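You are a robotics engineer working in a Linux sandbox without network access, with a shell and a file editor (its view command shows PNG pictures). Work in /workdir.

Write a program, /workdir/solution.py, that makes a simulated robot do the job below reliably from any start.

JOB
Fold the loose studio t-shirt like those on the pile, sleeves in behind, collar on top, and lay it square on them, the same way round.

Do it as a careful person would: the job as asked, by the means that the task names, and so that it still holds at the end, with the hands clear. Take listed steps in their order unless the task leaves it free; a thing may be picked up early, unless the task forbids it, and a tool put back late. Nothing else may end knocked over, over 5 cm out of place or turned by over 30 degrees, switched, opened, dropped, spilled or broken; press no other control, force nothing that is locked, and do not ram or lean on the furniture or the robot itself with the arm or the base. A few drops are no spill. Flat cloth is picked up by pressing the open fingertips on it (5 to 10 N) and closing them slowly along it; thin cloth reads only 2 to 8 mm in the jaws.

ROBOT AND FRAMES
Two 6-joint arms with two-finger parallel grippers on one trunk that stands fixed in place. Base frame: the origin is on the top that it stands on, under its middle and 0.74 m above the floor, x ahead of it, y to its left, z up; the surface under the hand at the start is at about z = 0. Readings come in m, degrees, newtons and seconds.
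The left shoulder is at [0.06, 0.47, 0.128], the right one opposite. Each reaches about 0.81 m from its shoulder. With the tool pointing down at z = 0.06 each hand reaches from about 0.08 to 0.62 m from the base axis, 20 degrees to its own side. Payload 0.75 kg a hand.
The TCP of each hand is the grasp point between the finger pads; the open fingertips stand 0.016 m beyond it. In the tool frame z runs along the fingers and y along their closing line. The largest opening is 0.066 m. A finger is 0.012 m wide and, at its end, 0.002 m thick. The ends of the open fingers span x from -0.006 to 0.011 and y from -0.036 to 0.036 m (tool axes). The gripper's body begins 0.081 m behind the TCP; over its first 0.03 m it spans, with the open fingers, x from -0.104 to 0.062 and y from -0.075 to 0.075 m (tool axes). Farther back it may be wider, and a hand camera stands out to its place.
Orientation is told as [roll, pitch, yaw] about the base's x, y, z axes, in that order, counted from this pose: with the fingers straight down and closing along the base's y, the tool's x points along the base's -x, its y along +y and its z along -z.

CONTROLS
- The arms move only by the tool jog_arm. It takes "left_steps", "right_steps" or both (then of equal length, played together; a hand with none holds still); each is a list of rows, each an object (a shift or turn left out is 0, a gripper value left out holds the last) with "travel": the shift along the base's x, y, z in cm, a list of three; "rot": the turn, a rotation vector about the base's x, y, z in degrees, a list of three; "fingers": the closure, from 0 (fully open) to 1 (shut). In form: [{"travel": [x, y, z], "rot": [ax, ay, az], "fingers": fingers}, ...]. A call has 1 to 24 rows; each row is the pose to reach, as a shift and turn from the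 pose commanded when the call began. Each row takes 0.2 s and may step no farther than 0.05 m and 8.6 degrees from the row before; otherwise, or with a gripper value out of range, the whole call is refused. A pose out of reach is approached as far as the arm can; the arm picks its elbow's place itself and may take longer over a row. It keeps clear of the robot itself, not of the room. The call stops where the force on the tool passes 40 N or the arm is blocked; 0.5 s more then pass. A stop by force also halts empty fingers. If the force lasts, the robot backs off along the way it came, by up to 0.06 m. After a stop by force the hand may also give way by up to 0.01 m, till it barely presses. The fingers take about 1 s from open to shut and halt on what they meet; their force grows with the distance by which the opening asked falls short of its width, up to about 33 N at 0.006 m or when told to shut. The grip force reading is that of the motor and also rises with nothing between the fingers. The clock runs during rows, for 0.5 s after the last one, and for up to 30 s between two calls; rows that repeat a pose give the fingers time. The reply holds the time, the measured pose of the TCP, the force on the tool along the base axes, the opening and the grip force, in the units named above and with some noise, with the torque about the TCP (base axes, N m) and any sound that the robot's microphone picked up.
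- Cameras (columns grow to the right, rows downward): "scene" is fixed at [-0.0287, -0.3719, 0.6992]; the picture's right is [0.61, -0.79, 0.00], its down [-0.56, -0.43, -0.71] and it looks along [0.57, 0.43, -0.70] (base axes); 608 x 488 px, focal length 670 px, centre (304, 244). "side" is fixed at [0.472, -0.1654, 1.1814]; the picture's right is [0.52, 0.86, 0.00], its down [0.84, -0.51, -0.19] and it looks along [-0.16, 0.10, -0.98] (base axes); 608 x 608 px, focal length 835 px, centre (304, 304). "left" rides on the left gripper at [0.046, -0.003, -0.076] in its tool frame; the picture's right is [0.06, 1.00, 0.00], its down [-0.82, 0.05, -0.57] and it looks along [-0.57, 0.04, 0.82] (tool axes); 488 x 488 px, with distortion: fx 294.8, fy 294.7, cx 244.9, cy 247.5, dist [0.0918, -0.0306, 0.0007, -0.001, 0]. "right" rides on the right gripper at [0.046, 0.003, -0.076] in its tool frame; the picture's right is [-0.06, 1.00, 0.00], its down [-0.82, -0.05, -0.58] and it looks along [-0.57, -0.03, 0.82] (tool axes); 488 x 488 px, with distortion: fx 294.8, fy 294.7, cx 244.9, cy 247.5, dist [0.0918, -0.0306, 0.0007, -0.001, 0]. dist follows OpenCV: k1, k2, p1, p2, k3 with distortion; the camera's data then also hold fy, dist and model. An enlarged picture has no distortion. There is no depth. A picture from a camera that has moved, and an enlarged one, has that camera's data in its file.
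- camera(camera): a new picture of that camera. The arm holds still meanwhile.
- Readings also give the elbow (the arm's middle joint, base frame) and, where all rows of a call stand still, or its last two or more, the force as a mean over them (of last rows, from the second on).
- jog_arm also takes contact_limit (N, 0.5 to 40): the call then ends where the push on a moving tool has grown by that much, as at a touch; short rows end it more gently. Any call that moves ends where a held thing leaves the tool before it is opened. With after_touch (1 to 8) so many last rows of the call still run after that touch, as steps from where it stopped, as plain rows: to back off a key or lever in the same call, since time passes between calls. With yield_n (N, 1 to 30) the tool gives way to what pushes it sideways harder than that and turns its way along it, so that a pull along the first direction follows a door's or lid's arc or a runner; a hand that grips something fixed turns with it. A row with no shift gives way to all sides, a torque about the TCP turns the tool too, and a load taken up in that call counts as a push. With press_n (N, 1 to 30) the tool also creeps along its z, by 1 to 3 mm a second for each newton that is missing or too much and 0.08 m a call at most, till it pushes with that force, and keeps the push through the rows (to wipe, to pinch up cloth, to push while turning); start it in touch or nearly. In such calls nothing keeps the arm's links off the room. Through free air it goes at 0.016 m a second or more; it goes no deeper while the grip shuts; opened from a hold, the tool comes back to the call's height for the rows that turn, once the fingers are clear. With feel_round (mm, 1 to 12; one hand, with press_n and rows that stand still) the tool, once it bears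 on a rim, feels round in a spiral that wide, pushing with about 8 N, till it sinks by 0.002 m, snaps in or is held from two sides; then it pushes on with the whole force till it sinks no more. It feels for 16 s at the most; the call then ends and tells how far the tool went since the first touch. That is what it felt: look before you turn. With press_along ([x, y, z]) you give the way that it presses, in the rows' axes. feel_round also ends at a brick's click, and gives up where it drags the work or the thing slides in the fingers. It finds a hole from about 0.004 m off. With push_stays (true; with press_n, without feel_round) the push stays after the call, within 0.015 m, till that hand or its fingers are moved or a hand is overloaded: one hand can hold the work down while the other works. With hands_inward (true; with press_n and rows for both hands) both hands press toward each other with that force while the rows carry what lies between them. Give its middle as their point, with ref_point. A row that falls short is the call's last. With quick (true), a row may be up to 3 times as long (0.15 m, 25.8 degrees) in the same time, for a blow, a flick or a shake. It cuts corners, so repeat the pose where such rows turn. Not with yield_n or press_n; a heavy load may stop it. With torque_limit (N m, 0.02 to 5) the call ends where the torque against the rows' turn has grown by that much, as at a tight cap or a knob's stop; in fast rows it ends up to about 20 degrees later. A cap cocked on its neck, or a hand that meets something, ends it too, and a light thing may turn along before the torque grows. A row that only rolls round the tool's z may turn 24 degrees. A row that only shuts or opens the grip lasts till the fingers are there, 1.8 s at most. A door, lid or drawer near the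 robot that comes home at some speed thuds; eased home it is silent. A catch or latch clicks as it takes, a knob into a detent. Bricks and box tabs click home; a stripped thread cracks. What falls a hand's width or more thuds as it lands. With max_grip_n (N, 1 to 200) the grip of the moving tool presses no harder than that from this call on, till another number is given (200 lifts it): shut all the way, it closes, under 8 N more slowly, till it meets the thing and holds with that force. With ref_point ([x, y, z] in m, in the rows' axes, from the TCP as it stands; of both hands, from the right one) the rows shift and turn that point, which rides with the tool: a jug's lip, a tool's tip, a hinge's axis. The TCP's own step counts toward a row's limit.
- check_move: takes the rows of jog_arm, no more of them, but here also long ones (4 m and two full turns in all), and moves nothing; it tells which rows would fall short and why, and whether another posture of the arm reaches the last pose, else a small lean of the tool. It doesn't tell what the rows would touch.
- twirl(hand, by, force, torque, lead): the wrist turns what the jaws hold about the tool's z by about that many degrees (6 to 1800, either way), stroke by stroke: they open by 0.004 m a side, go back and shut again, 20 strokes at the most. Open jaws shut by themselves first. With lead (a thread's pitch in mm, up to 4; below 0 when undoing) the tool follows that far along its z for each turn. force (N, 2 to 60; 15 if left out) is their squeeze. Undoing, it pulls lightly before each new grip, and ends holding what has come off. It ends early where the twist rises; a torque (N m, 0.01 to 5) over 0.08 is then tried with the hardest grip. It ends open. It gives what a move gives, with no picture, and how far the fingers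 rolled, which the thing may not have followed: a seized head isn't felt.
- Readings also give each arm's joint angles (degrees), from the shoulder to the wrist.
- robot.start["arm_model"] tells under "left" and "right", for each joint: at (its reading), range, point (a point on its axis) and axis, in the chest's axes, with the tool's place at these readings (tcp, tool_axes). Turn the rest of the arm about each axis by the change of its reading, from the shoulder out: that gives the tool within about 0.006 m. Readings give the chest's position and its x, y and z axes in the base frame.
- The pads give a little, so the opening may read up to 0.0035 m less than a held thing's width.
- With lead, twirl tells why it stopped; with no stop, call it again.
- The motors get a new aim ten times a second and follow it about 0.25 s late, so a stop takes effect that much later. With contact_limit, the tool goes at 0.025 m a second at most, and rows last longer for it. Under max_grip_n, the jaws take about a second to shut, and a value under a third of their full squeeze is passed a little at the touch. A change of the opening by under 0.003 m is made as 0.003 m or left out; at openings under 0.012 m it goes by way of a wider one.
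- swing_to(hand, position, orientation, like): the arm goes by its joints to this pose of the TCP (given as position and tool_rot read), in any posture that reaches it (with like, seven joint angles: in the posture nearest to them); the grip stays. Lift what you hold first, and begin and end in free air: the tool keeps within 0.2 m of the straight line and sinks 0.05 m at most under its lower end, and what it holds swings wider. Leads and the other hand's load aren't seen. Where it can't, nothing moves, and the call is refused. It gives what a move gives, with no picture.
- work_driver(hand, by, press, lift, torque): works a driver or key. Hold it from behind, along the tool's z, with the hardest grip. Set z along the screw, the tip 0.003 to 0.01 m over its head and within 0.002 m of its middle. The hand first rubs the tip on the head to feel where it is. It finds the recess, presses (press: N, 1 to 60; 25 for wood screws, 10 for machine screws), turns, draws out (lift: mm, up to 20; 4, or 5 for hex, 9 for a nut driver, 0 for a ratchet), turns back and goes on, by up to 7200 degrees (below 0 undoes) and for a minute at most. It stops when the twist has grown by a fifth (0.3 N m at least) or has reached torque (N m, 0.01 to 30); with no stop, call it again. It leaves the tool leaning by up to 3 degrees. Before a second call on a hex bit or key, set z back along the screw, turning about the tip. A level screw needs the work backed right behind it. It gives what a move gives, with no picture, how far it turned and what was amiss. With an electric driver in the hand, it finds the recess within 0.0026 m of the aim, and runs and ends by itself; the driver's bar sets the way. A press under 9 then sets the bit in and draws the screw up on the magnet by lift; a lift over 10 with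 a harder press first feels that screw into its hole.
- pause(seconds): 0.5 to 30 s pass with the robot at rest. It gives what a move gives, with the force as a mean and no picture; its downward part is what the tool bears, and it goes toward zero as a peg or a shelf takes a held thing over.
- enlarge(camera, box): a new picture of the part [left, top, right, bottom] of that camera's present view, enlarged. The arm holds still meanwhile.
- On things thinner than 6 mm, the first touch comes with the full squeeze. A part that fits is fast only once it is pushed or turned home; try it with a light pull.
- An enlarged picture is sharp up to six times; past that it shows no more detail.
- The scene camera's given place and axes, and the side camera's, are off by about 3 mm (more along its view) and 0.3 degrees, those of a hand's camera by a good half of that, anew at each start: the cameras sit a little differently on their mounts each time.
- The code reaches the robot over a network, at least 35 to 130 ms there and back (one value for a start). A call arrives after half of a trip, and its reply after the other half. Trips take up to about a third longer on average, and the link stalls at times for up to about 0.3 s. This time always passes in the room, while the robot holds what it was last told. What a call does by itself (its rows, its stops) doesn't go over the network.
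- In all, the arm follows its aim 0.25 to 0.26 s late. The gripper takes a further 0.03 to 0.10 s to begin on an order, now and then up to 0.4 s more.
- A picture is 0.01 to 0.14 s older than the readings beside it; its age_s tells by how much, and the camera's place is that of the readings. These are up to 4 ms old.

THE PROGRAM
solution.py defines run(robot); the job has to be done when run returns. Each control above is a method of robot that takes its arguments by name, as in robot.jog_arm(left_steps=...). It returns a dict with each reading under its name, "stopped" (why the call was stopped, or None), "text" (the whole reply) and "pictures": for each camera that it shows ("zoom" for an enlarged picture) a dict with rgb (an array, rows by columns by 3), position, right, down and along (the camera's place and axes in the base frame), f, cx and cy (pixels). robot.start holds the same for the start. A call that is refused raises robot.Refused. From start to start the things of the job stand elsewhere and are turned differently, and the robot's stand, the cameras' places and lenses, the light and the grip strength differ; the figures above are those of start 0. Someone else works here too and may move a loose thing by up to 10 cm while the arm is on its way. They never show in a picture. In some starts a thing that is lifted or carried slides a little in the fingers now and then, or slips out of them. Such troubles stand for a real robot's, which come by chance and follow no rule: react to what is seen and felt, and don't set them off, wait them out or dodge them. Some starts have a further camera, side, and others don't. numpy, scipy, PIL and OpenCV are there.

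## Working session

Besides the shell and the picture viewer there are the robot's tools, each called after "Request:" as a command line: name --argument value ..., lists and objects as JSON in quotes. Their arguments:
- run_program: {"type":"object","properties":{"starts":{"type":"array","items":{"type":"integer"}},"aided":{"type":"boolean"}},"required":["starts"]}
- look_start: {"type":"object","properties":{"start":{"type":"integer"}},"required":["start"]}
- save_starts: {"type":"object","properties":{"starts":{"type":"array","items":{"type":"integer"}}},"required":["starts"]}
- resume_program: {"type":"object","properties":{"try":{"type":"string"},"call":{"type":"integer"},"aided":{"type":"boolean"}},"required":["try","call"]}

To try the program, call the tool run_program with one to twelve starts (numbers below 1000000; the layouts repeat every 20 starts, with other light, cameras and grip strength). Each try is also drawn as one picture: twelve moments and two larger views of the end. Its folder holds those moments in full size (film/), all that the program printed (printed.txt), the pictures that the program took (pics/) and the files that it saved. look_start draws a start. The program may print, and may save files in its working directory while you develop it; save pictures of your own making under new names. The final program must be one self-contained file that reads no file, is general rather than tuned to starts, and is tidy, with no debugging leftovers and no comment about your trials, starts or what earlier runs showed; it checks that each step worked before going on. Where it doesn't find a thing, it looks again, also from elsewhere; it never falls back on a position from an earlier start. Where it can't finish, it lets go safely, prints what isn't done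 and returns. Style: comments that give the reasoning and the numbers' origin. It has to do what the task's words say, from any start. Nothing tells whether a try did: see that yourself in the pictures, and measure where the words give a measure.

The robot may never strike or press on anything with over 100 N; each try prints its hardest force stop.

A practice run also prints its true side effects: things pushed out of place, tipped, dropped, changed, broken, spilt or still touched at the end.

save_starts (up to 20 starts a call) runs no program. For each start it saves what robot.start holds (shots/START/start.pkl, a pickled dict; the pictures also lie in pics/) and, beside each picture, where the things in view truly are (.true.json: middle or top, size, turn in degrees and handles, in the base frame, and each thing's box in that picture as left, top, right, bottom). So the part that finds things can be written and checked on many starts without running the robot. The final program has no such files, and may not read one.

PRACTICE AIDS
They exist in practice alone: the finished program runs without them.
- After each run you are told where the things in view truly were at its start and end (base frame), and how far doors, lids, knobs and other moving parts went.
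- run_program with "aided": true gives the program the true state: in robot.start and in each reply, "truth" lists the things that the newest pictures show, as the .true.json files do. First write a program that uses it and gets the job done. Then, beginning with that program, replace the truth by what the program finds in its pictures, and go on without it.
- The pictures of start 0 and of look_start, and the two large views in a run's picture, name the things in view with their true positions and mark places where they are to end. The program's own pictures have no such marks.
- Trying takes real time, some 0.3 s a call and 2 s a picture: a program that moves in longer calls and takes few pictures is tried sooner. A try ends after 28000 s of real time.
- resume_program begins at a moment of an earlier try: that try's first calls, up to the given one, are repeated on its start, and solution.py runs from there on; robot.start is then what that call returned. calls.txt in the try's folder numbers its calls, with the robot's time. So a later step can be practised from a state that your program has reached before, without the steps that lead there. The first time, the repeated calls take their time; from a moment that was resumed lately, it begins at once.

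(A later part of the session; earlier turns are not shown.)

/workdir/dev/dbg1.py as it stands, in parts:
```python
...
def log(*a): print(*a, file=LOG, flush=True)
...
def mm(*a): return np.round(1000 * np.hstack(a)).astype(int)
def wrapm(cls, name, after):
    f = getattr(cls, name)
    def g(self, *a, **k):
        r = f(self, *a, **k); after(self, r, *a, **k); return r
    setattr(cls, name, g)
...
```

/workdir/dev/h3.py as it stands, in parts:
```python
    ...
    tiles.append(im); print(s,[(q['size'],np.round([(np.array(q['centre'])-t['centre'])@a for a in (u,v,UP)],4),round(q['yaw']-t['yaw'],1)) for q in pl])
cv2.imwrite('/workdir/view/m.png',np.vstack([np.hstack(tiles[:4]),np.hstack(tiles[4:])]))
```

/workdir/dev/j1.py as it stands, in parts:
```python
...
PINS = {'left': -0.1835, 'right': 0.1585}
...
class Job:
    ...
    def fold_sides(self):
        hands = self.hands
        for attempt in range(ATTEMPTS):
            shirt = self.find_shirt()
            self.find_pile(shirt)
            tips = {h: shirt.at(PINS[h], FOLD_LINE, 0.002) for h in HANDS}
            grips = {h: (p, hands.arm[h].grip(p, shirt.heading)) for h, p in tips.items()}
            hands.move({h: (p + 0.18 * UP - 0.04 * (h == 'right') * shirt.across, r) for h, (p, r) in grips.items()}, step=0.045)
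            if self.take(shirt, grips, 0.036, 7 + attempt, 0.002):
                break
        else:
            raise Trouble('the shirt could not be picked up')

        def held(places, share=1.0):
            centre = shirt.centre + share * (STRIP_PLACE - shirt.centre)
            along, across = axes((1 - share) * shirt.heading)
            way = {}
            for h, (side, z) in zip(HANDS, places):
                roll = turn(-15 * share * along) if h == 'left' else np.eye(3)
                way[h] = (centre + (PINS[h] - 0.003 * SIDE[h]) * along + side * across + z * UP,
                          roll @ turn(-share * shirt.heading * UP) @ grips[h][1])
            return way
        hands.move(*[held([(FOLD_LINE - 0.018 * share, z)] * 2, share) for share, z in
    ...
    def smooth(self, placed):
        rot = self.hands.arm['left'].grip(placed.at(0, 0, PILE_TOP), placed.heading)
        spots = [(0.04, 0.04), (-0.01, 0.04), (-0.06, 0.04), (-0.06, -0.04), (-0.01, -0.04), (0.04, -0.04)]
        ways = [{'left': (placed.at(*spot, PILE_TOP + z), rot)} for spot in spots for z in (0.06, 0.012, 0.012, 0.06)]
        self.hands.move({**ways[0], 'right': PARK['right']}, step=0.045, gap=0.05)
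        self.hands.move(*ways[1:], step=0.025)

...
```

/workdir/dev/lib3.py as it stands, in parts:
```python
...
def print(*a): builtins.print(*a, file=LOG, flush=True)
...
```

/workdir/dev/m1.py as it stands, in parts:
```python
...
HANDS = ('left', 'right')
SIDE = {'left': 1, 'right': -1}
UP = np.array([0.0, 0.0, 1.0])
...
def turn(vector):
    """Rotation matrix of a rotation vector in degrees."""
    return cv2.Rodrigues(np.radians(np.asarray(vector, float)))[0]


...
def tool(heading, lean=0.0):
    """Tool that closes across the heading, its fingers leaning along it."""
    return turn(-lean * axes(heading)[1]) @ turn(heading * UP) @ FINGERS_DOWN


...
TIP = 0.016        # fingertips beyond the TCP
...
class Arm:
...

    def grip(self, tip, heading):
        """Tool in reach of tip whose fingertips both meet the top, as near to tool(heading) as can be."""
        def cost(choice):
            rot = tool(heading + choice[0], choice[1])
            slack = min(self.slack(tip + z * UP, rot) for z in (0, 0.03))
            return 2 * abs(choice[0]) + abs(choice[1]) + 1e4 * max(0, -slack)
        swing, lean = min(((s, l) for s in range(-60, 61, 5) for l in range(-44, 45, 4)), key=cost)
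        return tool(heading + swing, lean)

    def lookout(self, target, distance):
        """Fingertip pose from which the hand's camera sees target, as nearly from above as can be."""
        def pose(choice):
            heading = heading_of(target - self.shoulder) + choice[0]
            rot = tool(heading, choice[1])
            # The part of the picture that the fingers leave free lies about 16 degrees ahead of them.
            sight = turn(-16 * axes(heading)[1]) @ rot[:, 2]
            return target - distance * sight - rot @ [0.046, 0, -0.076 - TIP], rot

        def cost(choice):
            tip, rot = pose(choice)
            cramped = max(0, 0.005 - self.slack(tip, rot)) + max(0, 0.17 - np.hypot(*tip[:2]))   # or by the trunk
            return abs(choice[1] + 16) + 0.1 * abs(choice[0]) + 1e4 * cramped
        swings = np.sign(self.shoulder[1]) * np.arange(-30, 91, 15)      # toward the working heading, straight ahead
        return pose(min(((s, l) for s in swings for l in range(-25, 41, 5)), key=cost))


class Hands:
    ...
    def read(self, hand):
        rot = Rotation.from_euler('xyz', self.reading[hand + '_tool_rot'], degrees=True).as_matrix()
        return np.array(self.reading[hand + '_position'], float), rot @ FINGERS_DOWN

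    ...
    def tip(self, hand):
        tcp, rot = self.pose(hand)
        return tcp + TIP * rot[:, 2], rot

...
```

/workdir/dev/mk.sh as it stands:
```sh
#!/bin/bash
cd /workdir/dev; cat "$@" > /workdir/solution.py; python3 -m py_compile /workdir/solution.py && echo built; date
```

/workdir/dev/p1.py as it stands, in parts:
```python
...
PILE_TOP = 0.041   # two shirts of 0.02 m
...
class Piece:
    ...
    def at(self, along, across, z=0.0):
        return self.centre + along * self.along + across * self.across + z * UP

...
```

```bash
cd /workdir/dev; python3 - <<'E'
s=open('m1.py').read()
a=s.index("    def grip(self, tip, heading):"); b=s.index("    def lookout(self")
s=s[:a]+'''    def grip(self, tip, heading):
        """(heading, lean) of a tool in reach of tip whose fingertips both meet the top, near (heading, 0)."""
        def cost(choice):
            rot = tool(*choice)
            slack = min(self.slack(tip + z * UP, rot) for z in (0, 0.03))
            wrist = tip - (TIP + self.hand) * rot[:, 2]
            cramped = max(0, 0.17 - np.hypot(*wrist[:2]))       # by the trunk
            return 2 * abs(choice[0] - heading) + abs(choice[1]) + 1e4 * max(0, -slack) + 1e3 * cramped
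        return min(((heading + s, l) for s in range(-60, 61, 5) for l in range(-12, 45, 4)), key=cost)

'''+s[b:]
open('m1.py','w').write(s)
s=open('j1.py').read()
s=s.replace("""            grips = {h: (p, hands.arm[h].grip(p, shirt.heading)) for h, p in tips.items()}
""","""            slants = {h: hands.arm[h].grip(tips[h], shirt.heading) for h in HANDS}
            grips = {h: (tips[h], tool(*slants[h])) for h in HANDS}
""")
s=s.replace("""                roll = turn(-15 * share * along) if h == 'left' else np.eye(3)
                way[h] = (centre + (PINS[h] - 0.003 * SIDE[h]) * along + side * across + z * UP,
                          roll @ turn(-share * shirt.heading * UP) @ grips[h][1])
""","""                heading, lean = slants[h][0] - share * shirt.heading, slants[h][1]
                rot = tool(heading, lean)
                if h == 'left':
                    rot = turn(-15 * share * along) @ tool(heading, lean * (1 - share))
                way[h] = (centre + (PINS[h] - 0.003 * SIDE[h]) * along + side * across + z * UP, rot)
""")
s=s.replace("rot = self.hands.arm['left'].grip(placed.at(0, 0, PILE_TOP), placed.heading)","rot = tool(*self.hands.arm['left'].grip(placed.at(0, 0, PILE_TOP), placed.heading))")
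open('j1.py','w').write(s)
s=open('dbg1.py').read()
s+="wrapm(Arm, 'grip', lambda a, r, tip, heading: log('grip', mm(tip), round(r[0] - heading), r[1]))\n"
open('dbg1.py','w').write(s)
E
./mk.sh m1.py p1.py j1.py dbg1.py; OMP_NUM_THREADS=1 python3 fake2.py $(seq 0 19) 2>&1 | cut -c1-150 | grep '^ ' ; grep '^grip' /tmp/fk/log.txt | paste - - - | nl -v0
```

```text
built
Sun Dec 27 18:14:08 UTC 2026
   0 trunk left 10 [ 0.158 -0.014  0.325]
   0 trunk left 20 [ 0.151 -0.032  0.057]
   6 joint left 0 [0.122 0.231 0.309] [ 80. -19.  94.  -5. 105. 108.]
   6 trunk left 0 [0.06 0.15 0.27]
   6 joint left 40 [0.156 0.23  0.277] [ 75. -20. 101.  -9.  97.  66.]
   6 joint left 60 [0.114 0.33  0.151] [ 67. -21. 130.   1.  96.  78.]
   6 joint left 80 [0.118 0.226 0.263] [ 88. -20. 105. -14.  97.  86.]
   7 trunk left 10 [ 0.155 -0.014  0.325]
   7 trunk left 20 [ 0.147 -0.02   0.33 ]
   12 trunk left 10 [ 0.153 -0.028  0.288]
   12 trunk left 20 [ 0.15  -0.017  0.043]
     0	grip [ 227 -138    2] -40 28	grip [554 -39   2] 0 28	grip [231 238  41] 0 0
     1	grip [233 -29   2] 0 0	grip [574  -5   2] 5 44	grip [249 219  41] 0 0
     2	grip [118 -15   2] 0 -12	grip [460 -36   2] 0 12	grip [308 332  41] 0 0
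     3	grip [236 -29   2] 0 0	grip [577  -4   2] 5 44	grip [255 233  41] 0 0
     4	grip [184 -74   2] 0 0	grip [525 -49   2] 0 24	grip [168 162  41] 0 0
     5	grip [223 -20   2] 0 0	grip [563  16   2] 10 44	grip [248 261  41] 0 0
     6	grip [127 -26   2] 0 -12	grip [468  -6   2] 0 20	grip [148 265  41] 0 36
     7	grip [ 214 -134    2] -35 24	grip [553 -92   2] 0 20	grip [419 239  41] 0 0
     8	grip [172 -34   2] 0 0	grip [511   6   2] 0 32	grip [274 321  41] 0 0
     9	grip [ 224 -101    2] -15 24	grip [560 -38   2] 0 32	grip [370 262  41] 0 0
    10	grip [219 -95   2] -10 20	grip [557 -38   2] 0 32	grip [240 257  41] 0 0
    11	grip [233 -79   2] 0 12	grip [574 -55   2] 0 32	grip [325 230  41] 0 0
    12	grip [ 172 -133    2] -35 20	grip [512 -94   2] 0 8	grip [264 213  41] 0 0
    13	grip [206 -76   2] 0 0	grip [548 -63   2] 0 24	grip [223 242  41] 0 0
    14	grip [196 -15   2] 0 0	grip [536  16   2] 0 44	grip [196 229  41] 0 0
    15	grip [159 -12   2] 0 -4	grip [501 -10   2] 0 28	grip [355 353  41] 0 0
    16	grip [155 -63   2] 0 0	grip [495 -35   2] 0 20	grip [325 286  41] 0 0
    17	grip [225 -29   2] 0 0	grip [564  13   2] 5 44	grip [307 305  41] 0 0
    18	grip [263 -75   2] 0 16	grip [604 -53   2] 0 40	grip [277 237  41] 0 0
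    19	grip [238 -72   2] 0 4	grip [578 -44   2] 0 36	grip [299 262  41] 0 0
```

```bash
cd /workdir/dev; python3 - <<'E'
s=open('m1.py').read()
s=s.replace("""            cramped = max(0, 0.005 - self.slack(tip, rot)) + max(0, 0.17 - np.hypot(*tip[:2]))   # or by the trunk
            return abs(choice[1] + 16) + 0.1 * abs(choice[0]) + 1e4 * cramped
""","""            trunk = min(np.hypot(*p[:2]) for p in (tip, tip + rot @ [0.06, 0, -0.12]))
            cramped = max(0, 0.005 - self.slack(tip, rot)) + max(0, 0.17 - trunk)
            return abs(choice[1] + 16) + 0.1 * abs(choice[0]) + 1e4 * cramped
""")
open('m1.py','w').write(s)
E
./mk.sh m1.py p1.py j1.py dbg1.py; OMP_NUM_THREADS=1 python3 fake2.py 4 6 14 2>&1 | cut -c1-150 | grep '^ '
```

```text
built
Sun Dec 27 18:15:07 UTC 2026
   6 joint left 0 [0.122 0.231 0.309] [ 80. -19.  94.  -5. 105. 108.]
   6 trunk left 0 [0.06 0.15 0.27]
   6 joint left 40 [0.156 0.23  0.277] [ 75. -20. 101.  -9.  97.  66.]
   6 joint left 60 [0.114 0.33  0.151] [ 67. -21. 130.   1.  96.  78.]
   6 joint left 80 [0.118 0.226 0.263] [ 88. -20. 105. -14.  97.  86.]
```

Request:
run_program --starts '[200,202,203,204,205,206,207,209,210,212,214,218]' --aided true

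```text
start 200: the program crashed; ended at 3 s after 2 calls; force stops 0; side effects: none; picture: runs/016_start200/film.png
truly, at the start (base frame, m): blue studio t-shirt middle [0.431, -0.164, 0.002], its own corners (two of the hem, then the upper outer ends) [[0.192, -0.079, 0.002], [0.279, -0.367, 0.002], [0.595, -0.355, 0.003], [0.462, 0.086, 0.003]], the middle of its top edge [0.604, -0.112, 0.002], 100% lying open; folded blue t-shirt middle [0.231, 0.238, 0.03], turned -111.0 degrees; folded blue t-shirt middle [0.231, 0.229, 0.01], turned -114.0 degrees
truly, at the end (base frame, m): blue studio t-shirt middle [0.431, -0.164, 0.002], its own corners (two of the hem, then the upper outer ends) [[0.192, -0.079, 0.002], [0.279, -0.367, 0.002], [0.595, -0.355, 0.003], [0.462, 0.086, 0.003]], the middle of its top edge [0.604, -0.112, 0.002], 100% lying open; folded blue t-shirt middle [0.231, 0.238, 0.03], turned -111.0 degrees; folded blue t-shirt middle [0.231, 0.229, 0.01], turned -114.0 degrees
Traceback (most recent call last):
  File "solution.py", line 735, in run
    job.do()
    ~~~~~~^^
  File "solution.py", line 725, in do
    self.fold_sides()
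    ~~~~~~~~~~~~~~~^^
  File "solution.py", line 624, in fold_sides
    shirt = self.find_shirt()
  File "solution.py", line 750, in g
    r = f(self, *a, **k); after(self, r, *a, **k); return r
  File "solution.py", line 561, in find_shirt
    left = self.watch('left', STRIP_PLACE + [0.05 * attempt, 0, 0], 0.48)
  File "solution.py", line 555, in watch
    return self.eyes.look(hand)
           ~~~~~~~~~~~~~~^^^^^^
  File "solution.py", line 424, in look
    return [self.view(c, self.robot.camera(camera=c)) for c in cameras]
            ~~~~~~~~~^^^^^^^^^^^^^^^^^^^^^^^^^^^^^^^^
  File "solution.py", line 750, in g
    r = f(self, *a, **k); after(self, r, *a, **k); return r
                          ~~~~~^^^^^^^^^^^^^^^^^^
  File "solution.py", line 761, in _view
    DUMP.append(dict(camera=camera, angles=v.angles, clock=reply['clock'], error=dict(e.error), truth=reply.get('truth'), pic={k: x for k, x in reply['pictures'][camera].items() if k != 'rgb'}))
                                                           ~~~~~^^^^^^^^^
KeyError: 'clock'

start 202: the program crashed; ended at 3 s after 2 calls; force stops 0; side effects: none; picture: runs/016_start202/film.png
truly, at the start (base frame, m): blue studio t-shirt middle [0.302, -0.11, 0.002], its own corners (two of the hem, then the upper outer ends) [[0.106, 0.053, 0.002], [0.088, -0.248, 0.002], [0.388, -0.346, 0.003], [0.417, 0.113, 0.003]], the middle of its top edge [0.482, -0.121, 0.002], 100% lying open; folded blue t-shirt middle [0.308, 0.332, 0.03], turned -111.0 degrees; folded blue t-shirt middle [0.307, 0.323, 0.01], turned -113.0 degrees
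truly, at the end (base frame, m): blue studio t-shirt middle [0.302, -0.11, 0.002], its own corners (two of the hem, then the upper outer ends) [[0.106, 0.053, 0.002], [0.088, -0.248, 0.002], [0.388, -0.346, 0.003], [0.417, 0.113, 0.003]], the middle of its top edge [0.482, -0.121, 0.002], 100% lying open; folded blue t-shirt middle [0.308, 0.332, 0.03], turned -111.0 degrees; folded blue t-shirt middle [0.307, 0.323, 0.01], turned -113.0 degrees; measuring jug middle [0.488, -0.72, 0.243], turned -90.0 degrees
Traceback (most recent call last):
  File "solution.py", line 735, in run
    job.do()
    ~~~~~~^^
  File "solution.py", line 725, in do
    self.fold_sides()
    ~~~~~~~~~~~~~~~^^
  File "solution.py", line 624, in fold_sides
    shirt = self.find_shirt()
  File "solution.py", line 750, in g
    r = f(self, *a, **k); after(self, r, *a, **k); return r
  File "solution.py", line 561, in find_shirt
    left = self.watch('left', STRIP_PLACE + [0.05 * attempt, 0, 0], 0.48)
  File "solution.py", line 555, in watch
    return self.eyes.look(hand)
           ~~~~~~~~~~~~~~^^^^^^
  File "solution.py", line 424, in look
    return [self.view(c, self.robot.camera(camera=c)) for c in cameras]
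            ~~~~~~~~~^^^^^^^^^^^^^^^^^^^^^^^^^^^^^^^^
  File "solution.py", line 750, in g
    r = f(self, *a, **k); after(self, r, *a, **k); return r
                          ~~~~~^^^^^^^^^^^^^^^^^^
  File "solution.py", line 761, in _view
    DUMP.append(dict(camera=camera, angles=v.angles, clock=reply['clock'], error=dict(e.error), truth=reply.get('truth'), pic={k: x for k, x in reply['pictures'][camera].items() if k != 'rgb'}))
                                                           ~~~~~^^^^^^^^^
KeyError: 'clock'

start 203: the program crashed; ended at 3 s after 2 calls; force stops 0; side effects: none; picture: runs/016_start203/film.png
truly, at the start (base frame, m): blue studio t-shirt middle [0.431, -0.099, 0.002], its own corners (two of the hem, then the upper outer ends) [[0.215, 0.037, 0.002], [0.237, -0.264, 0.002], [0.548, -0.321, 0.003], [0.515, 0.138, 0.003]], the middle of its top edge [0.61, -0.085, 0.002], 100% lying open; folded blue t-shirt middle [0.255, 0.233, 0.03], turned -102.0 degrees; folded blue t-shirt middle [0.257, 0.225, 0.01], turned -104.0 degrees
truly, at the end (base frame, m): blue studio t-shirt middle [0.431, -0.099, 0.002], its own corners (two of the hem, then the upper outer ends) [[0.215, 0.037, 0.002], [0.237, -0.264, 0.002], [0.548, -0.321, 0.003], [0.515, 0.138, 0.003]], the middle of its top edge [0.61, -0.085, 0.002], 100% lying open; folded blue t-shirt middle [0.255, 0.233, 0.03], turned -102.0 degrees; folded blue t-shirt middle [0.257, 0.225, 0.01], turned -104.0 degrees
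Traceback (most recent call last):
  File "solution.py", line 735, in run
    job.do()
    ~~~~~~^^
  File "solution.py", line 725, in do
    self.fold_sides()
    ~~~~~~~~~~~~~~~^^
  File "solution.py", line 624, in fold_sides
    shirt = self.find_shirt()
  File "solution.py", line 750, in g
    r = f(self, *a, **k); after(self, r, *a, **k); return r
  File "solution.py", line 561, in find_shirt
    left = self.watch('left', STRIP_PLACE + [0.05 * attempt, 0, 0], 0.48)
  File "solution.py", line 555, in watch
    return self.eyes.look(hand)
           ~~~~~~~~~~~~~~^^^^^^
  File "solution.py", line 424, in look
    return [self.view(c, self.robot.camera(camera=c)) for c in cameras]
            ~~~~~~~~~^^^^^^^^^^^^^^^^^^^^^^^^^^^^^^^^
  File "solution.py", line 750, in g
    r = f(self, *a, **k); after(self, r, *a, **k); return r
                          ~~~~~^^^^^^^^^^^^^^^^^^
  File "solution.py", line 761, in _view
    DUMP.append(dict(camera=camera, angles=v.angles, clock=reply['clock'], error=dict(e.error), truth=reply.get('truth'), pic={k: x for k, x in reply['pictures'][camera].items() if k != 'rgb'}))
                                                           ~~~~~^^^^^^^^^
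KeyError: 'clock'

start 204: the program crashed; ended at 2 s after 2 calls; force stops 0; side effects: none; picture: runs/016_start204/film.png
truly, at the start (base frame, m): blue studio t-shirt middle [0.379, -0.144, 0.002], its own corners (two of the hem, then the upper outer ends) [[0.163, -0.008, 0.002], [0.185, -0.309, 0.002], [0.496, -0.366, 0.003], [0.463, 0.093, 0.003]], the middle of its top edge [0.558, -0.13, 0.002], 100% lying open; folded blue t-shirt middle [0.168, 0.162, 0.03], turned -70.0 degrees; folded blue t-shirt middle [0.175, 0.161, 0.01], turned -73.0 degrees
truly, at the end (base frame, m): blue studio t-shirt middle [0.379, -0.144, 0.002], its own corners (two of the hem, then the upper outer ends) [[0.163, -0.008, 0.002], [0.185, -0.309, 0.002], [0.496, -0.366, 0.003], [0.463, 0.093, 0.003]], the middle of its top edge [0.558, -0.13, 0.002], 100% lying open; folded blue t-shirt middle [0.168, 0.162, 0.03], turned -70.0 degrees; folded blue t-shirt middle [0.175, 0.161, 0.01], turned -73.0 degrees
Traceback (most recent call last):
  File "solution.py", line 735, in run
    job.do()
    ~~~~~~^^
  File "solution.py", line 725, in do
    self.fold_sides()
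    ~~~~~~~~~~~~~~~^^
  File "solution.py", line 624, in fold_sides
    shirt = self.find_shirt()
  File "solution.py", line 750, in g
    r = f(self, *a, **k); after(self, r, *a, **k); return r
  File "solution.py", line 561, in find_shirt
    left = self.watch('left', STRIP_PLACE + [0.05 * attempt, 0, 0], 0.48)
  File "solution.py", line 555, in watch
    return self.eyes.look(hand)
           ~~~~~~~~~~~~~~^^^^^^
  File "solution.py", line 424, in look
    return [self.view(c, self.robot.camera(camera=c)) for c in cameras]
            ~~~~~~~~~^^^^^^^^^^^^^^^^^^^^^^^^^^^^^^^^
  File "solution.py", line 750, in g
    r = f(self, *a, **k); after(self, r, *a, **k); return r
                          ~~~~~^^^^^^^^^^^^^^^^^^
  File "solution.py", line 761, in _view
    DUMP.append(dict(camera=camera, angles=v.angles, clock=reply['clock'], error=dict(e.error), truth=reply.get('truth'), pic={k: x for k, x in reply['pictures'][camera].items() if k != 'rgb'}))
                                                           ~~~~~^^^^^^^^^
KeyError: 'clock'

start 205: the program crashed; ended at 2 s after 2 calls; force stops 0; side effects: none; picture: runs/016_start205/film.png
truly, at the start (base frame, m): blue studio t-shirt middle [0.42, -0.084, 0.002], its own corners (two of the hem, then the upper outer ends) [[0.2, 0.045, 0.002], [0.232, -0.255, 0.002], [0.544, -0.302, 0.003], [0.496, 0.156, 0.003]], the middle of its top edge [0.599, -0.065, 0.002], 100% lying open; folded blue t-shirt middle [0.248, 0.261, 0.03], turned -86.0 degrees; folded blue t-shirt middle [0.255, 0.255, 0.01], turned -89.0 degrees
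truly, at the end (base frame, m): blue studio t-shirt middle [0.42, -0.084, 0.002], its own corners (two of the hem, then the upper outer ends) [[0.2, 0.045, 0.002], [0.232, -0.255, 0.002], [0.544, -0.302, 0.003], [0.496, 0.156, 0.003]], the middle of its top edge [0.599, -0.065, 0.002], 100% lying open; folded blue t-shirt middle [0.248, 0.261, 0.03], turned -86.0 degrees; folded blue t-shirt middle [0.255, 0.255, 0.01], turned -89.0 degrees; measuring jug middle [0.538, -0.72, 0.243], turned -90.0 degrees
Traceback (most recent call last):
  File "solution.py", line 735, in run
    job.do()
    ~~~~~~^^
  File "solution.py", line 725, in do
    self.fold_sides()
    ~~~~~~~~~~~~~~~^^
  File "solution.py", line 624, in fold_sides
    shirt = self.find_shirt()
  File "solution.py", line 750, in g
    r = f(self, *a, **k); after(self, r, *a, **k); return r
  File "solution.py", line 561, in find_shirt
    left = self.watch('left', STRIP_PLACE + [0.05 * attempt, 0, 0], 0.48)
  File "solution.py", line 555, in watch
    return self.eyes.look(hand)
           ~~~~~~~~~~~~~~^^^^^^
  File "solution.py", line 424, in look
    return [self.view(c, self.robot.camera(camera=c)) for c in cameras]
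            ~~~~~~~~~^^^^^^^^^^^^^^^^^^^^^^^^^^^^^^^^
  File "solution.py", line 750, in g
    r = f(self, *a, **k); after(self, r, *a, **k); return r
                          ~~~~~^^^^^^^^^^^^^^^^^^
  File "solution.py", line 761, in _view
    DUMP.append(dict(camera=camera, angles=v.angles, clock=reply['clock'], error=dict(e.error), truth=reply.get('truth'), pic={k: x for k, x in reply['pictures'][camera].items() if k != 'rgb'}))
                                                           ~~~~~^^^^^^^^^
KeyError: 'clock'

start 206: the program crashed; ended at 2 s after 2 calls; force stops 0; side effects: none; picture: runs/016_start206/film.png
truly, at the start (base frame, m): blue studio t-shirt middle [0.32, -0.099, 0.002], its own corners (two of the hem, then the upper outer ends) [[0.107, 0.04, 0.002], [0.124, -0.261, 0.003], [0.434, -0.323, 0.003], [0.407, 0.137, 0.003]], the middle of its top edge [0.5, -0.088, 0.002], 100% lying open; folded blue t-shirt middle [0.148, 0.265, 0.03], turned -81.0 degrees; folded blue t-shirt middle [0.155, 0.263, 0.01], turned -84.0 degrees
truly, at the end (base frame, m): blue studio t-shirt middle [0.32, -0.099, 0.002], its own corners (two of the hem, then the upper outer ends) [[0.107, 0.04, 0.002], [0.124, -0.261, 0.003], [0.434, -0.323, 0.003], [0.407, 0.137, 0.003]], the middle of its top edge [0.5, -0.088, 0.002], 100% lying open; folded blue t-shirt middle [0.148, 0.265, 0.03], turned -81.0 degrees; folded blue t-shirt middle [0.155, 0.263, 0.01], turned -84.0 degrees; measuring jug middle [0.538, -0.72, 0.243], turned -90.0 degrees
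Traceback (most recent call last):
  File "solution.py", line 735, in run
    job.do()
    ~~~~~~^^
  File "solution.py", line 725, in do
    self.fold_sides()
    ~~~~~~~~~~~~~~~^^
  File "solution.py", line 624, in fold_sides
    shirt = self.find_shirt()
  File "solution.py", line 750, in g
    r = f(self, *a, **k); after(self, r, *a, **k); return r
  File "solution.py", line 561, in find_shirt
    left = self.watch('left', STRIP_PLACE + [0.05 * attempt, 0, 0], 0.48)
  File "solution.py", line 555, in watch
    return self.eyes.look(hand)
           ~~~~~~~~~~~~~~^^^^^^
  File "solution.py", line 424, in look
    return [self.view(c, self.robot.camera(camera=c)) for c in cameras]
            ~~~~~~~~~^^^^^^^^^^^^^^^^^^^^^^^^^^^^^^^^
  File "solution.py", line 750, in g
    r = f(self, *a, **k); after(self, r, *a, **k); return r
                          ~~~~~^^^^^^^^^^^^^^^^^^
  File "solution.py", line 761, in _view
    DUMP.append(dict(camera=camera, angles=v.angles, clock=reply['clock'], error=dict(e.error), truth=reply.get('truth'), pic={k: x for k, x in reply['pictures'][camera].items() if k != 'rgb'}))
                                                           ~~~~~^^^^^^^^^
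KeyError: 'clock'

start 207: the program crashed; ended at 3 s after 2 calls; force stops 0; side effects: none; picture: runs/016_start207/film.png
truly, at the start (base frame, m): blue studio t-shirt middle [0.412, -0.194, 0.002], its own corners (two of the hem, then the upper outer ends) [[0.19, -0.07, 0.002], [0.227, -0.369, 0.002], [0.54, -0.41, 0.003], [0.483, 0.046, 0.003]], the middle of its top edge [0.591, -0.172, 0.002], 100% lying open; folded blue t-shirt middle [0.419, 0.239, 0.03], turned -92.0 degrees; folded blue t-shirt middle [0.425, 0.232, 0.01], turned -95.0 degrees
truly, at the end (base frame, m): blue studio t-shirt middle [0.412, -0.194, 0.002], its own corners (two of the hem, then the upper outer ends) [[0.19, -0.07, 0.002], [0.227, -0.369, 0.002], [0.54, -0.41, 0.003], [0.483, 0.046, 0.003]], the middle of its top edge [0.591, -0.172, 0.002], 100% lying open; folded blue t-shirt middle [0.419, 0.239, 0.03], turned -92.0 degrees; folded blue t-shirt middle [0.425, 0.232, 0.01], turned -95.0 degrees
Traceback (most recent call last):
  File "solution.py", line 735, in run
    job.do()
    ~~~~~~^^
  File "solution.py", line 725, in do
    self.fold_sides()
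    ~~~~~~~~~~~~~~~^^
  File "solution.py", line 624, in fold_sides
    shirt = self.find_shirt()
  File "solution.py", line 750, in g
    r = f(self, *a, **k); after(self, r, *a, **k); return r
  File "solution.py", line 561, in find_shirt
    left = self.watch('left', STRIP_PLACE + [0.05 * attempt, 0, 0], 0.48)
  File "solution.py", line 555, in watch
    return self.eyes.look(hand)
           ~~~~~~~~~~~~~~^^^^^^
  File "solution.py", line 424, in look
    return [self.view(c, self.robot.camera(camera=c)) for c in cameras]
            ~~~~~~~~~^^^^^^^^^^^^^^^^^^^^^^^^^^^^^^^^
  File "solution.py", line 750, in g
    r = f(self, *a, **k); after(self, r, *a, **k); return r
                          ~~~~~^^^^^^^^^^^^^^^^^^
  File "solution.py", line 761, in _view
    DUMP.append(dict(camera=camera, angles=v.angles, clock=reply['clock'], error=dict(e.error), truth=reply.get('truth'), pic={k: x for k, x in reply['pictures'][camera].items() if k != 'rgb'}))
                                                           ~~~~~^^^^^^^^^
KeyError: 'clock'

start 209: the program crashed; ended at 2 s after 2 calls; force stops 0; side effects: none; picture: runs/016_start209/film.png
truly, at the start (base frame, m): blue studio t-shirt middle [0.426, -0.149, 0.002], its own corners (two of the hem, then the upper outer ends) [[0.196, -0.039, 0.002], [0.252, -0.335, 0.002], [0.568, -0.357, 0.003], [0.482, 0.096, 0.003]], the middle of its top edge [0.603, -0.116, 0.002], 100% lying open; folded blue t-shirt middle [0.37, 0.262, 0.03], turned -85.0 degrees; folded blue t-shirt middle [0.377, 0.257, 0.01], turned -87.0 degrees
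truly, at the end (base frame, m): blue studio t-shirt middle [0.426, -0.149, 0.002], its own corners (two of the hem, then the upper outer ends) [[0.196, -0.039, 0.002], [0.252, -0.335, 0.002], [0.568, -0.357, 0.003], [0.482, 0.096, 0.003]], the middle of its top edge [0.603, -0.116, 0.002], 100% lying open; folded blue t-shirt middle [0.37, 0.262, 0.03], turned -85.0 degrees; folded blue t-shirt middle [0.377, 0.257, 0.01], turned -87.0 degrees
Traceback (most recent call last):
  File "solution.py", line 735, in run
    job.do()
    ~~~~~~^^
  File "solution.py", line 725, in do
    self.fold_sides()
    ~~~~~~~~~~~~~~~^^
  File "solution.py", line 624, in fold_sides
    shirt = self.find_shirt()
  File "solution.py", line 750, in g
    r = f(self, *a, **k); after(self, r, *a, **k); return r
  File "solution.py", line 561, in find_shirt
    left = self.watch('left', STRIP_PLACE + [0.05 * attempt, 0, 0], 0.48)
  File "solution.py", line 555, in watch
    return self.eyes.look(hand)
           ~~~~~~~~~~~~~~^^^^^^
  File "solution.py", line 424, in look
    return [self.view(c, self.robot.camera(camera=c)) for c in cameras]
            ~~~~~~~~~^^^^^^^^^^^^^^^^^^^^^^^^^^^^^^^^
  File "solution.py", line 750, in g
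    r = f(self, *a, **k); after(self, r, *a, **k); return r
                          ~~~~~^^^^^^^^^^^^^^^^^^
  File "solution.py", line 761, in _view
    DUMP.append(dict(camera=camera, angles=v.angles, clock=reply['clock'], error=dict(e.error), truth=reply.get('truth'), pic={k: x for k, x in reply['pictures'][camera].items() if k != 'rgb'}))
                                                           ~~~~~^^^^^^^^^
KeyError: 'clock'

start 210: the program crashed; ended at 2 s after 2 calls; force stops 0; side effects: none; picture: runs/016_start210/film.png
truly, at the start (base frame, m): blue studio t-shirt middle [0.42, -0.146, 0.002], its own corners (two of the hem, then the upper outer ends) [[0.193, -0.032, 0.002], [0.242, -0.328, 0.002], [0.557, -0.357, 0.003], [0.481, 0.097, 0.003]], the middle of its top edge [0.597, -0.116, 0.002], 100% lying open; folded blue t-shirt middle [0.24, 0.257, 0.03], turned -55.0 degrees; folded blue t-shirt middle [0.247, 0.251, 0.01], turned -58.0 degrees
truly, at the end (base frame, m): blue studio t-shirt middle [0.42, -0.146, 0.002], its own corners (two of the hem, then the upper outer ends) [[0.193, -0.032, 0.002], [0.242, -0.328, 0.002], [0.557, -0.357, 0.003], [0.481, 0.097, 0.003]], the middle of its top edge [0.597, -0.116, 0.002], 100% lying open; folded blue t-shirt middle [0.24, 0.257, 0.03], turned -55.0 degrees; folded blue t-shirt middle [0.247, 0.251, 0.01], turned -58.0 degrees
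Traceback (most recent call last):
  File "solution.py", line 735, in run
    job.do()
    ~~~~~~^^
  File "solution.py", line 725, in do
    self.fold_sides()
    ~~~~~~~~~~~~~~~^^
  File "solution.py", line 624, in fold_sides
    shirt = self.find_shirt()
  File "solution.py", line 750, in g
    r = f(self, *a, **k); after(self, r, *a, **k); return r
  File "solution.py", line 561, in find_shirt
    left = self.watch('left', STRIP_PLACE + [0.05 * attempt, 0, 0], 0.48)
  File "solution.py", line 555, in watch
    return self.eyes.look(hand)
           ~~~~~~~~~~~~~~^^^^^^
  File "solution.py", line 424, in look
    return [self.view(c, self.robot.camera(camera=c)) for c in cameras]
            ~~~~~~~~~^^^^^^^^^^^^^^^^^^^^^^^^^^^^^^^^
  File "solution.py", line 750, in g
    r = f(self, *a, **k); after(self, r, *a, **k); return r
                          ~~~~~^^^^^^^^^^^^^^^^^^
  File "solution.py", line 761, in _view
    DUMP.append(dict(camera=camera, angles=v.angles, clock=reply['clock'], error=dict(e.error), truth=reply.get('truth'), pic={k: x for k, x in reply['pictures'][camera].items() if k != 'rgb'}))
                                                           ~~~~~^^^^^^^^^
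KeyError: 'clock'

start 212: the program crashed; ended at 2 s after 2 calls; force stops 0; side effects: none; picture: runs/016_start212/film.png
truly, at the start (base frame, m): blue studio t-shirt middle [0.37, -0.194, 0.002], its own corners (two of the hem, then the upper outer ends) [[0.149, -0.068, 0.002], [0.183, -0.368, 0.002], [0.496, -0.411, 0.003], [0.444, 0.046, 0.003]], the middle of its top edge [0.549, -0.174, 0.002], 100% lying open; folded blue t-shirt middle [0.264, 0.213, 0.03], turned -59.0 degrees; folded blue t-shirt middle [0.271, 0.21, 0.01], turned -62.0 degrees
truly, at the end (base frame, m): blue studio t-shirt middle [0.37, -0.194, 0.002], its own corners (two of the hem, then the upper outer ends) [[0.149, -0.068, 0.002], [0.183, -0.368, 0.002], [0.496, -0.411, 0.003], [0.444, 0.046, 0.003]], the middle of its top edge [0.549, -0.174, 0.002], 100% lying open; folded blue t-shirt middle [0.264, 0.213, 0.03], turned -59.0 degrees; folded blue t-shirt middle [0.271, 0.21, 0.01], turned -62.0 degrees
Traceback (most recent call last):
  File "solution.py", line 735, in run
    job.do()
    ~~~~~~^^
  File "solution.py", line 725, in do
    self.fold_sides()
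    ~~~~~~~~~~~~~~~^^
  File "solution.py", line 624, in fold_sides
    shirt = self.find_shirt()
  File "solution.py", line 750, in g
    r = f(self, *a, **k); after(self, r, *a, **k); return r
  File "solution.py", line 561, in find_shirt
    left = self.watch('left', STRIP_PLACE + [0.05 * attempt, 0, 0], 0.48)
  File "solution.py", line 555, in watch
    return self.eyes.look(hand)
           ~~~~~~~~~~~~~~^^^^^^
  File "solution.py", line 424, in look
    return [self.view(c, self.robot.camera(camera=c)) for c in cameras]
            ~~~~~~~~~^^^^^^^^^^^^^^^^^^^^^^^^^^^^^^^^
  File "solution.py", line 750, in g
    r = f(self, *a, **k); after(self, r, *a, **k); return r
                          ~~~~~^^^^^^^^^^^^^^^^^^
  File "solution.py", line 761, in _view
    DUMP.append(dict(camera=camera, angles=v.angles, clock=reply['clock'], error=dict(e.error), truth=reply.get('truth'), pic={k: x for k, x in reply['pictures'][camera].items() if k != 'rgb'}))
                                                           ~~~~~^^^^^^^^^
KeyError: 'clock'

start 214: the program crashed; ended at 2 s after 2 calls; force stops 0; side effects: none; picture: runs/016_start214/film.png
truly, at the start (base frame, m): blue studio t-shirt middle [0.392, -0.082, 0.002], its own corners (two of the hem, then the upper outer ends) [[0.174, 0.05, 0.002], [0.201, -0.25, 0.002], [0.513, -0.302, 0.003], [0.471, 0.157, 0.003]], the middle of its top edge [0.571, -0.065, 0.002], 100% lying open; folded blue t-shirt middle [0.196, 0.229, 0.03], turned -86.0 degrees; folded blue t-shirt middle [0.203, 0.223, 0.01], turned -89.0 degrees
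truly, at the end (base frame, m): blue studio t-shirt middle [0.392, -0.082, 0.002], its own corners (two of the hem, then the upper outer ends) [[0.174, 0.05, 0.002], [0.201, -0.25, 0.002], [0.513, -0.302, 0.003], [0.471, 0.157, 0.003]], the middle of its top edge [0.571, -0.065, 0.002], 100% lying open; folded blue t-shirt middle [0.196, 0.229, 0.03], turned -86.0 degrees; folded blue t-shirt middle [0.203, 0.223, 0.01], turned -89.0 degrees
Traceback (most recent call last):
  File "solution.py", line 735, in run
    job.do()
    ~~~~~~^^
  File "solution.py", line 725, in do
    self.fold_sides()
    ~~~~~~~~~~~~~~~^^
  File "solution.py", line 624, in fold_sides
    shirt = self.find_shirt()
  File "solution.py", line 750, in g
    r = f(self, *a, **k); after(self, r, *a, **k); return r
  File "solution.py", line 561, in find_shirt
    left = self.watch('left', STRIP_PLACE + [0.05 * attempt, 0, 0], 0.48)
  File "solution.py", line 555, in watch
    return self.eyes.look(hand)
           ~~~~~~~~~~~~~~^^^^^^
  File "solution.py", line 424, in look
    return [self.view(c, self.robot.camera(camera=c)) for c in cameras]
            ~~~~~~~~~^^^^^^^^^^^^^^^^^^^^^^^^^^^^^^^^
  File "solution.py", line 750, in g
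    r = f(self, *a, **k); after(self, r, *a, **k); return r
                          ~~~~~^^^^^^^^^^^^^^^^^^
  File "solution.py", line 761, in _view
    DUMP.append(dict(camera=camera, angles=v.angles, clock=reply['clock'], error=dict(e.error), truth=reply.get('truth'), pic={k: x for k, x in reply['pictures'][camera].items() if k != 'rgb'}))
                                                           ~~~~~^^^^^^^^^
KeyError: 'clock'

start 218: the program crashed; ended at 3 s after 2 calls; force stops 0; side effects: none; picture: runs/016_start218/film.png
truly, at the start (base frame, m): blue studio t-shirt middle [0.457, -0.147, 0.002], its own corners (two of the hem, then the upper outer ends) [[0.243, -0.009, 0.002], [0.262, -0.31, 0.002], [0.572, -0.37, 0.003], [0.543, 0.089, 0.003]], the middle of its top edge [0.637, -0.135, 0.002], 100% lying open; folded blue t-shirt middle [0.277, 0.237, 0.03], turned -95.0 degrees; folded blue t-shirt middle [0.282, 0.23, 0.01], turned -97.0 degrees
truly, at the end (base frame, m): blue studio t-shirt middle [0.457, -0.147, 0.002], its own corners (two of the hem, then the upper outer ends) [[0.243, -0.009, 0.002], [0.262, -0.31, 0.002], [0.572, -0.37, 0.003], [0.543, 0.089, 0.003]], the middle of its top edge [0.637, -0.135, 0.002], 100% lying open; folded blue t-shirt middle [0.277, 0.237, 0.03], turned -95.0 degrees; folded blue t-shirt middle [0.282, 0.23, 0.01], turned -97.0 degrees
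Traceback (most recent call last):
  File "solution.py", line 735, in run
    job.do()
    ~~~~~~^^
  File "solution.py", line 725, in do
    self.fold_sides()
    ~~~~~~~~~~~~~~~^^
  File "solution.py", line 624, in fold_sides
    shirt = self.find_shirt()
  File "solution.py", line 750, in g
    r = f(self, *a, **k); after(self, r, *a, **k); return r
  File "solution.py", line 561, in find_shirt
    left = self.watch('left', STRIP_PLACE + [0.05 * attempt, 0, 0], 0.48)
  File "solution.py", line 555, in watch
    return self.eyes.look(hand)
           ~~~~~~~~~~~~~~^^^^^^
  File "solution.py", line 424, in look
    return [self.view(c, self.robot.camera(camera=c)) for c in cameras]
            ~~~~~~~~~^^^^^^^^^^^^^^^^^^^^^^^^^^^^^^^^
  File "solution.py", line 750, in g
    r = f(self, *a, **k); after(self, r, *a, **k); return r
                          ~~~~~^^^^^^^^^^^^^^^^^^
  File "solution.py", line 761, in _view
    DUMP.append(dict(camera=camera, angles=v.angles, clock=reply['clock'], error=dict(e.error), truth=reply.get('truth'), pic={k: x for k, x in reply['pictures'][camera].items() if k != 'rgb'}))
                                                           ~~~~~^^^^^^^^^
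KeyError: 'clock'
```

```bash
cd /workdir/dev; python3 - <<'E'
s=open('dbg1.py').read()
s=s.replace("clock=reply['clock']","clock=e.hands.reading['clock']")
s+='''_run = run
def run(robot):
    import traceback
    try: _run(robot)
    except Exception: t = traceback.format_exc(); log(t); print('CRASH', t[-250:])
'''
open('dbg1.py','w').write(s)
E
./mk.sh m1.py p1.py j1.py dbg1.py; rm -rf ../runs/016_*
```

```text
built
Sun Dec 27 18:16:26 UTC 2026
```

Request:
run_program --starts '[200]' --aided true

```text
start 200: the program ran to its end; ended at 120 s after 80 calls; force stops 0; side effects: none; picture: runs/017_start200/film.png
truly, at the start (base frame, m): blue studio t-shirt middle [0.431, -0.164, 0.002], its own corners (two of the hem, then the upper outer ends) [[0.192, -0.079, 0.002], [0.279, -0.367, 0.002], [0.595, -0.355, 0.003], [0.462, 0.086, 0.003]], the middle of its top edge [0.604, -0.112, 0.002], 100% lying open; folded blue t-shirt middle [0.231, 0.238, 0.03], turned -111.0 degrees; folded blue t-shirt middle [0.231, 0.229, 0.01], turned -114.0 degrees
truly, at the end (base frame, m): blue studio t-shirt middle [0.211, 0.224, 0.044], its own corners (two of the hem, then the upper outer ends) [[0.292, 0.316, 0.043], [0.225, 0.148, 0.027], [0.251, 0.18, 0.042], [0.268, 0.226, 0.042]], the middle of its top edge [0.295, 0.175, 0.043], 34% lying open; folded blue t-shirt middle [0.237, 0.253, 0.03], turned -115.0 degrees; folded blue t-shirt middle [0.233, 0.238, 0.01], turned -116.0 degrees
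pinch 0.0042 0.0053
strip (335 -68) 0.6 L 383 W 174
pinch 0.007 0.0073
packet (336 -47) -7.0 L 211 W 204
pinch 0.0059
placed [-17 -24] 85 L W [189 205] pile moved [ 20 -27]
placed [-15 -26] 86 L W [190 206] pile moved [ 20 -26]
```

```bash
cd /workdir; d=$(ls -d runs/*_start200 | tail -1); echo $d; grep -v '^t=' $d/log.txt | cut -c1-260
```

```text
runs/017_start200
agree 1.00 ['left']
agree 1.00 ['right']
agree 1.00 ['left', 'right', 'scene', 'side', 'left']
shirt (423 -167) 16.8 L 396 W 473 top 9 box [111 231][-195  151][-195 -150][ 111 -229] own [-195  151][-195 -150][ 111 -229][111 231] neck [190   1] [-0.7 -0.8  0.8  2.8 -1.   1.6] [-0.  -0.5 -0.  -0.8 -0.4  0.9]
agree 1.00 ['left']
pile (228 235) -22.1 L 185 W 172 err [-2 -4] -1.1
grip [ 223 -140    2] -50 24
grip [550 -41   2] 0 28
agree 0.96 ['scene', 'side', 'left', 'right']
pinch 0.0042 0.0053
strip (335 -68) 0.6 L 383 W 174
    top 22 box [168  85][-193   91][-193  -89][185 -75] own [-194   60][-191  -26][92 58][ 98 -37] neck [186  -4]
agree 0.96 ['scene', 'side', 'left', 'right']
pinch 0.007 0.0073
packet (336 -47) -7.0 L 211 W 204
    top 45 box [-92  90][-94 -88][103 -95][ 81 101] own [42 92][ 29 -54][29  5][42  8] neck [110 -10]
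agree 1.00 ['left']
pile (225 238) -21.8 L 185 W 172 err [-6 -2] -0.8
agree 0.84 ['scene', 'side', 'left']
pinch 0.0059
placed [-17 -24] 85 L W [189 205] pile moved [ 20 -27]
    pile err [ 17 -44] -83.8 truly moved [ 0 16] -4 in true pile frame: top 85 box [-97  50][ -91 -125][ 100 -115][42 79] own [23 80][ 33 -99][ 43 -59][ 39 -10] neck [ 86 -45]
    in own frame top 85 box [-86  82][-84 -92][107 -88][ 55 109] own [ 35 110][ 41 -70][ 52 -30][49 19] neck [ 95 -17]
grip [216 229  41] 0 0
placed [-15 -26] 86 L W [190 206] pile moved [ 20 -26]
    pile err [ 17 -43] -82.8 truly moved [ 0 16] -4 in true pile frame: top 78 box [-104   50][ -92 -125][ 101 -116][46 79] own [23 80][  33 -100][ 44 -60][ 40 -11] neck [ 86 -46]
    in own frame top 78 box [-88  87][-86 -89][106 -91][ 64 107] own [ 41 110][ 40 -71][ 53 -32][52 17] neck [ 96 -20]
```

```bash
cd /workdir; ls runs/017_start200/pics/*.png | xargs -n1 basename | tr '\n' ' '; cat > dev/pics.py <<'E'
# pics.py RUNDIR size cols names...
import sys,cv2,numpy as np,glob
d=sys.argv[1]; n=int(sys.argv[2]); cols=int(sys.argv[3]); T=[]
for k in sys.argv[4:]:
    f=sorted(glob.glob(f'/workdir/runs/{d}/pics/{k}*.png'))[0]; im=cv2.imread(f); h,w=im.shape[:2]; q=n/max(h,w)
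    im=cv2.resize(im,(int(w*q),int(h*q)),interpolation=cv2.INTER_AREA); c=np.zeros((n,n,3),np.uint8); c[:im.shape[0],:im.shape[1]]=np.clip(im*(200/np.percentile(im,90)),0,255)
    cv2.putText(c,f.split('/')[-1][:-4],(4,14),0,0.45,(0,0,255),1); T.append(c)
while len(T)%cols: T.append(T[0]*0)
cv2.imwrite('/workdir/view/m.png',np.vstack([np.hstack(T[i:i+cols]) for i in range(0,len(T),cols)]))
E
grep '^t=' runs/017_start200/log.txt | tail -14 | cut -c1-120
```

```text
000_left.png 000_right.png 000_scene.png 000_side.png 002_left.png 003_scene.png 004_side.png 006_right.png 007_left.png 010_left.png 012_left.png 016_scene.png 017_side.png 018_left.png 019_right.png 035_right.png 039_scene.png 040_side.png 041_left.png 042_right.png 058_right.png 061_left.png 064_scene.png 065_side.png 066_left.png 079_left.png 082_right.png 083_scene.png 084_side.png 091_left.png 093_right.png 094_scene.png 095_side.png t=77.5 left [239 243 320] err=[0 2 2] w=0.0655 q=[ 42.  -8.  79.  12. 114.  80.] right [ 300 -330  220] err=[-1  3  5] w
t=79.9 left [335  44 186] err=[ 0 -1  0] w=0.0655 q=[ 58.  33.  47.  -2. 101.  49.]
t=81.4 left [335  44  81] err=[ 1 -2  1] w=0.0556 q=[58. 33. 66. -3. 81. 48.]
t=82.8 left [335  44  46] err=[1 0 1] w=0.0556 q=[58. 34. 71. -3. 74. 48.]
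t=83.6 left [335  44  18] err=[ 1  0 -1] w=0.0556 q=[58. 36. 74. -3. 70. 48.]
t=91.3 left [169 110 140] err=[ 3  5 -2] w=0.0049 q=[73.  5. 99. -3. 78. 49.]
t=94.1 left [247 305  60] err=[-2 -3  1] w=0.0049 q=[ 42. -12. 133.  -2.  59.  18.]
t=96.8 left [258 333 120] err=[-5 -2 -7] w=0.0399 q=[ 35. -12. 123.  -2.  79.  11.]
t=98.6 left [238 243 300] err=[-1  1  2] w=0.0658 q=[ 43.  -7.  82.  11. 112.  65.] right [ 300 -330  220] err=[ 1 -2 -5
t=101.3 left [320 240 220] err=[ 0 -1  3] w=0.0658 q=[42. -2. 90. -1. 92. -6.] right [234 -35 332] err=[ 2 -3 -1] w=0.06
t=104.9 left [268 250 101] err=[ 4 -1  2] w=0.0497 q=[ 46.  -5. 117.  -2.  69.  20.] right [ 300 -330  220] err=[-3  6  
t=114.9 left [236 177 101] err=[ 0  4 -3] w=0.0497 q=[ 59.   2. 111.  -2.  70.  33.]
t=116.8 left [247 210 300] err=[-2 -4 -2] w=0.0658 q=[ 47.  -1.  76.  11. 111.  67.] right [ 300 -330  220] err=[ 1 -4 -
t=119.6 left [320 240 220] err=[0 0 6] w=0.0658 q=[41. -1. 89. -1. 94. -6.] right [172 -34 354] err=[ 2 -2 -3] w=0.0661 
```

```bash
cd /workdir; python3 dev/pics.py 017_start200 420 4 035 058 065 066 079 082 094 095
```

```text
(no output)
```

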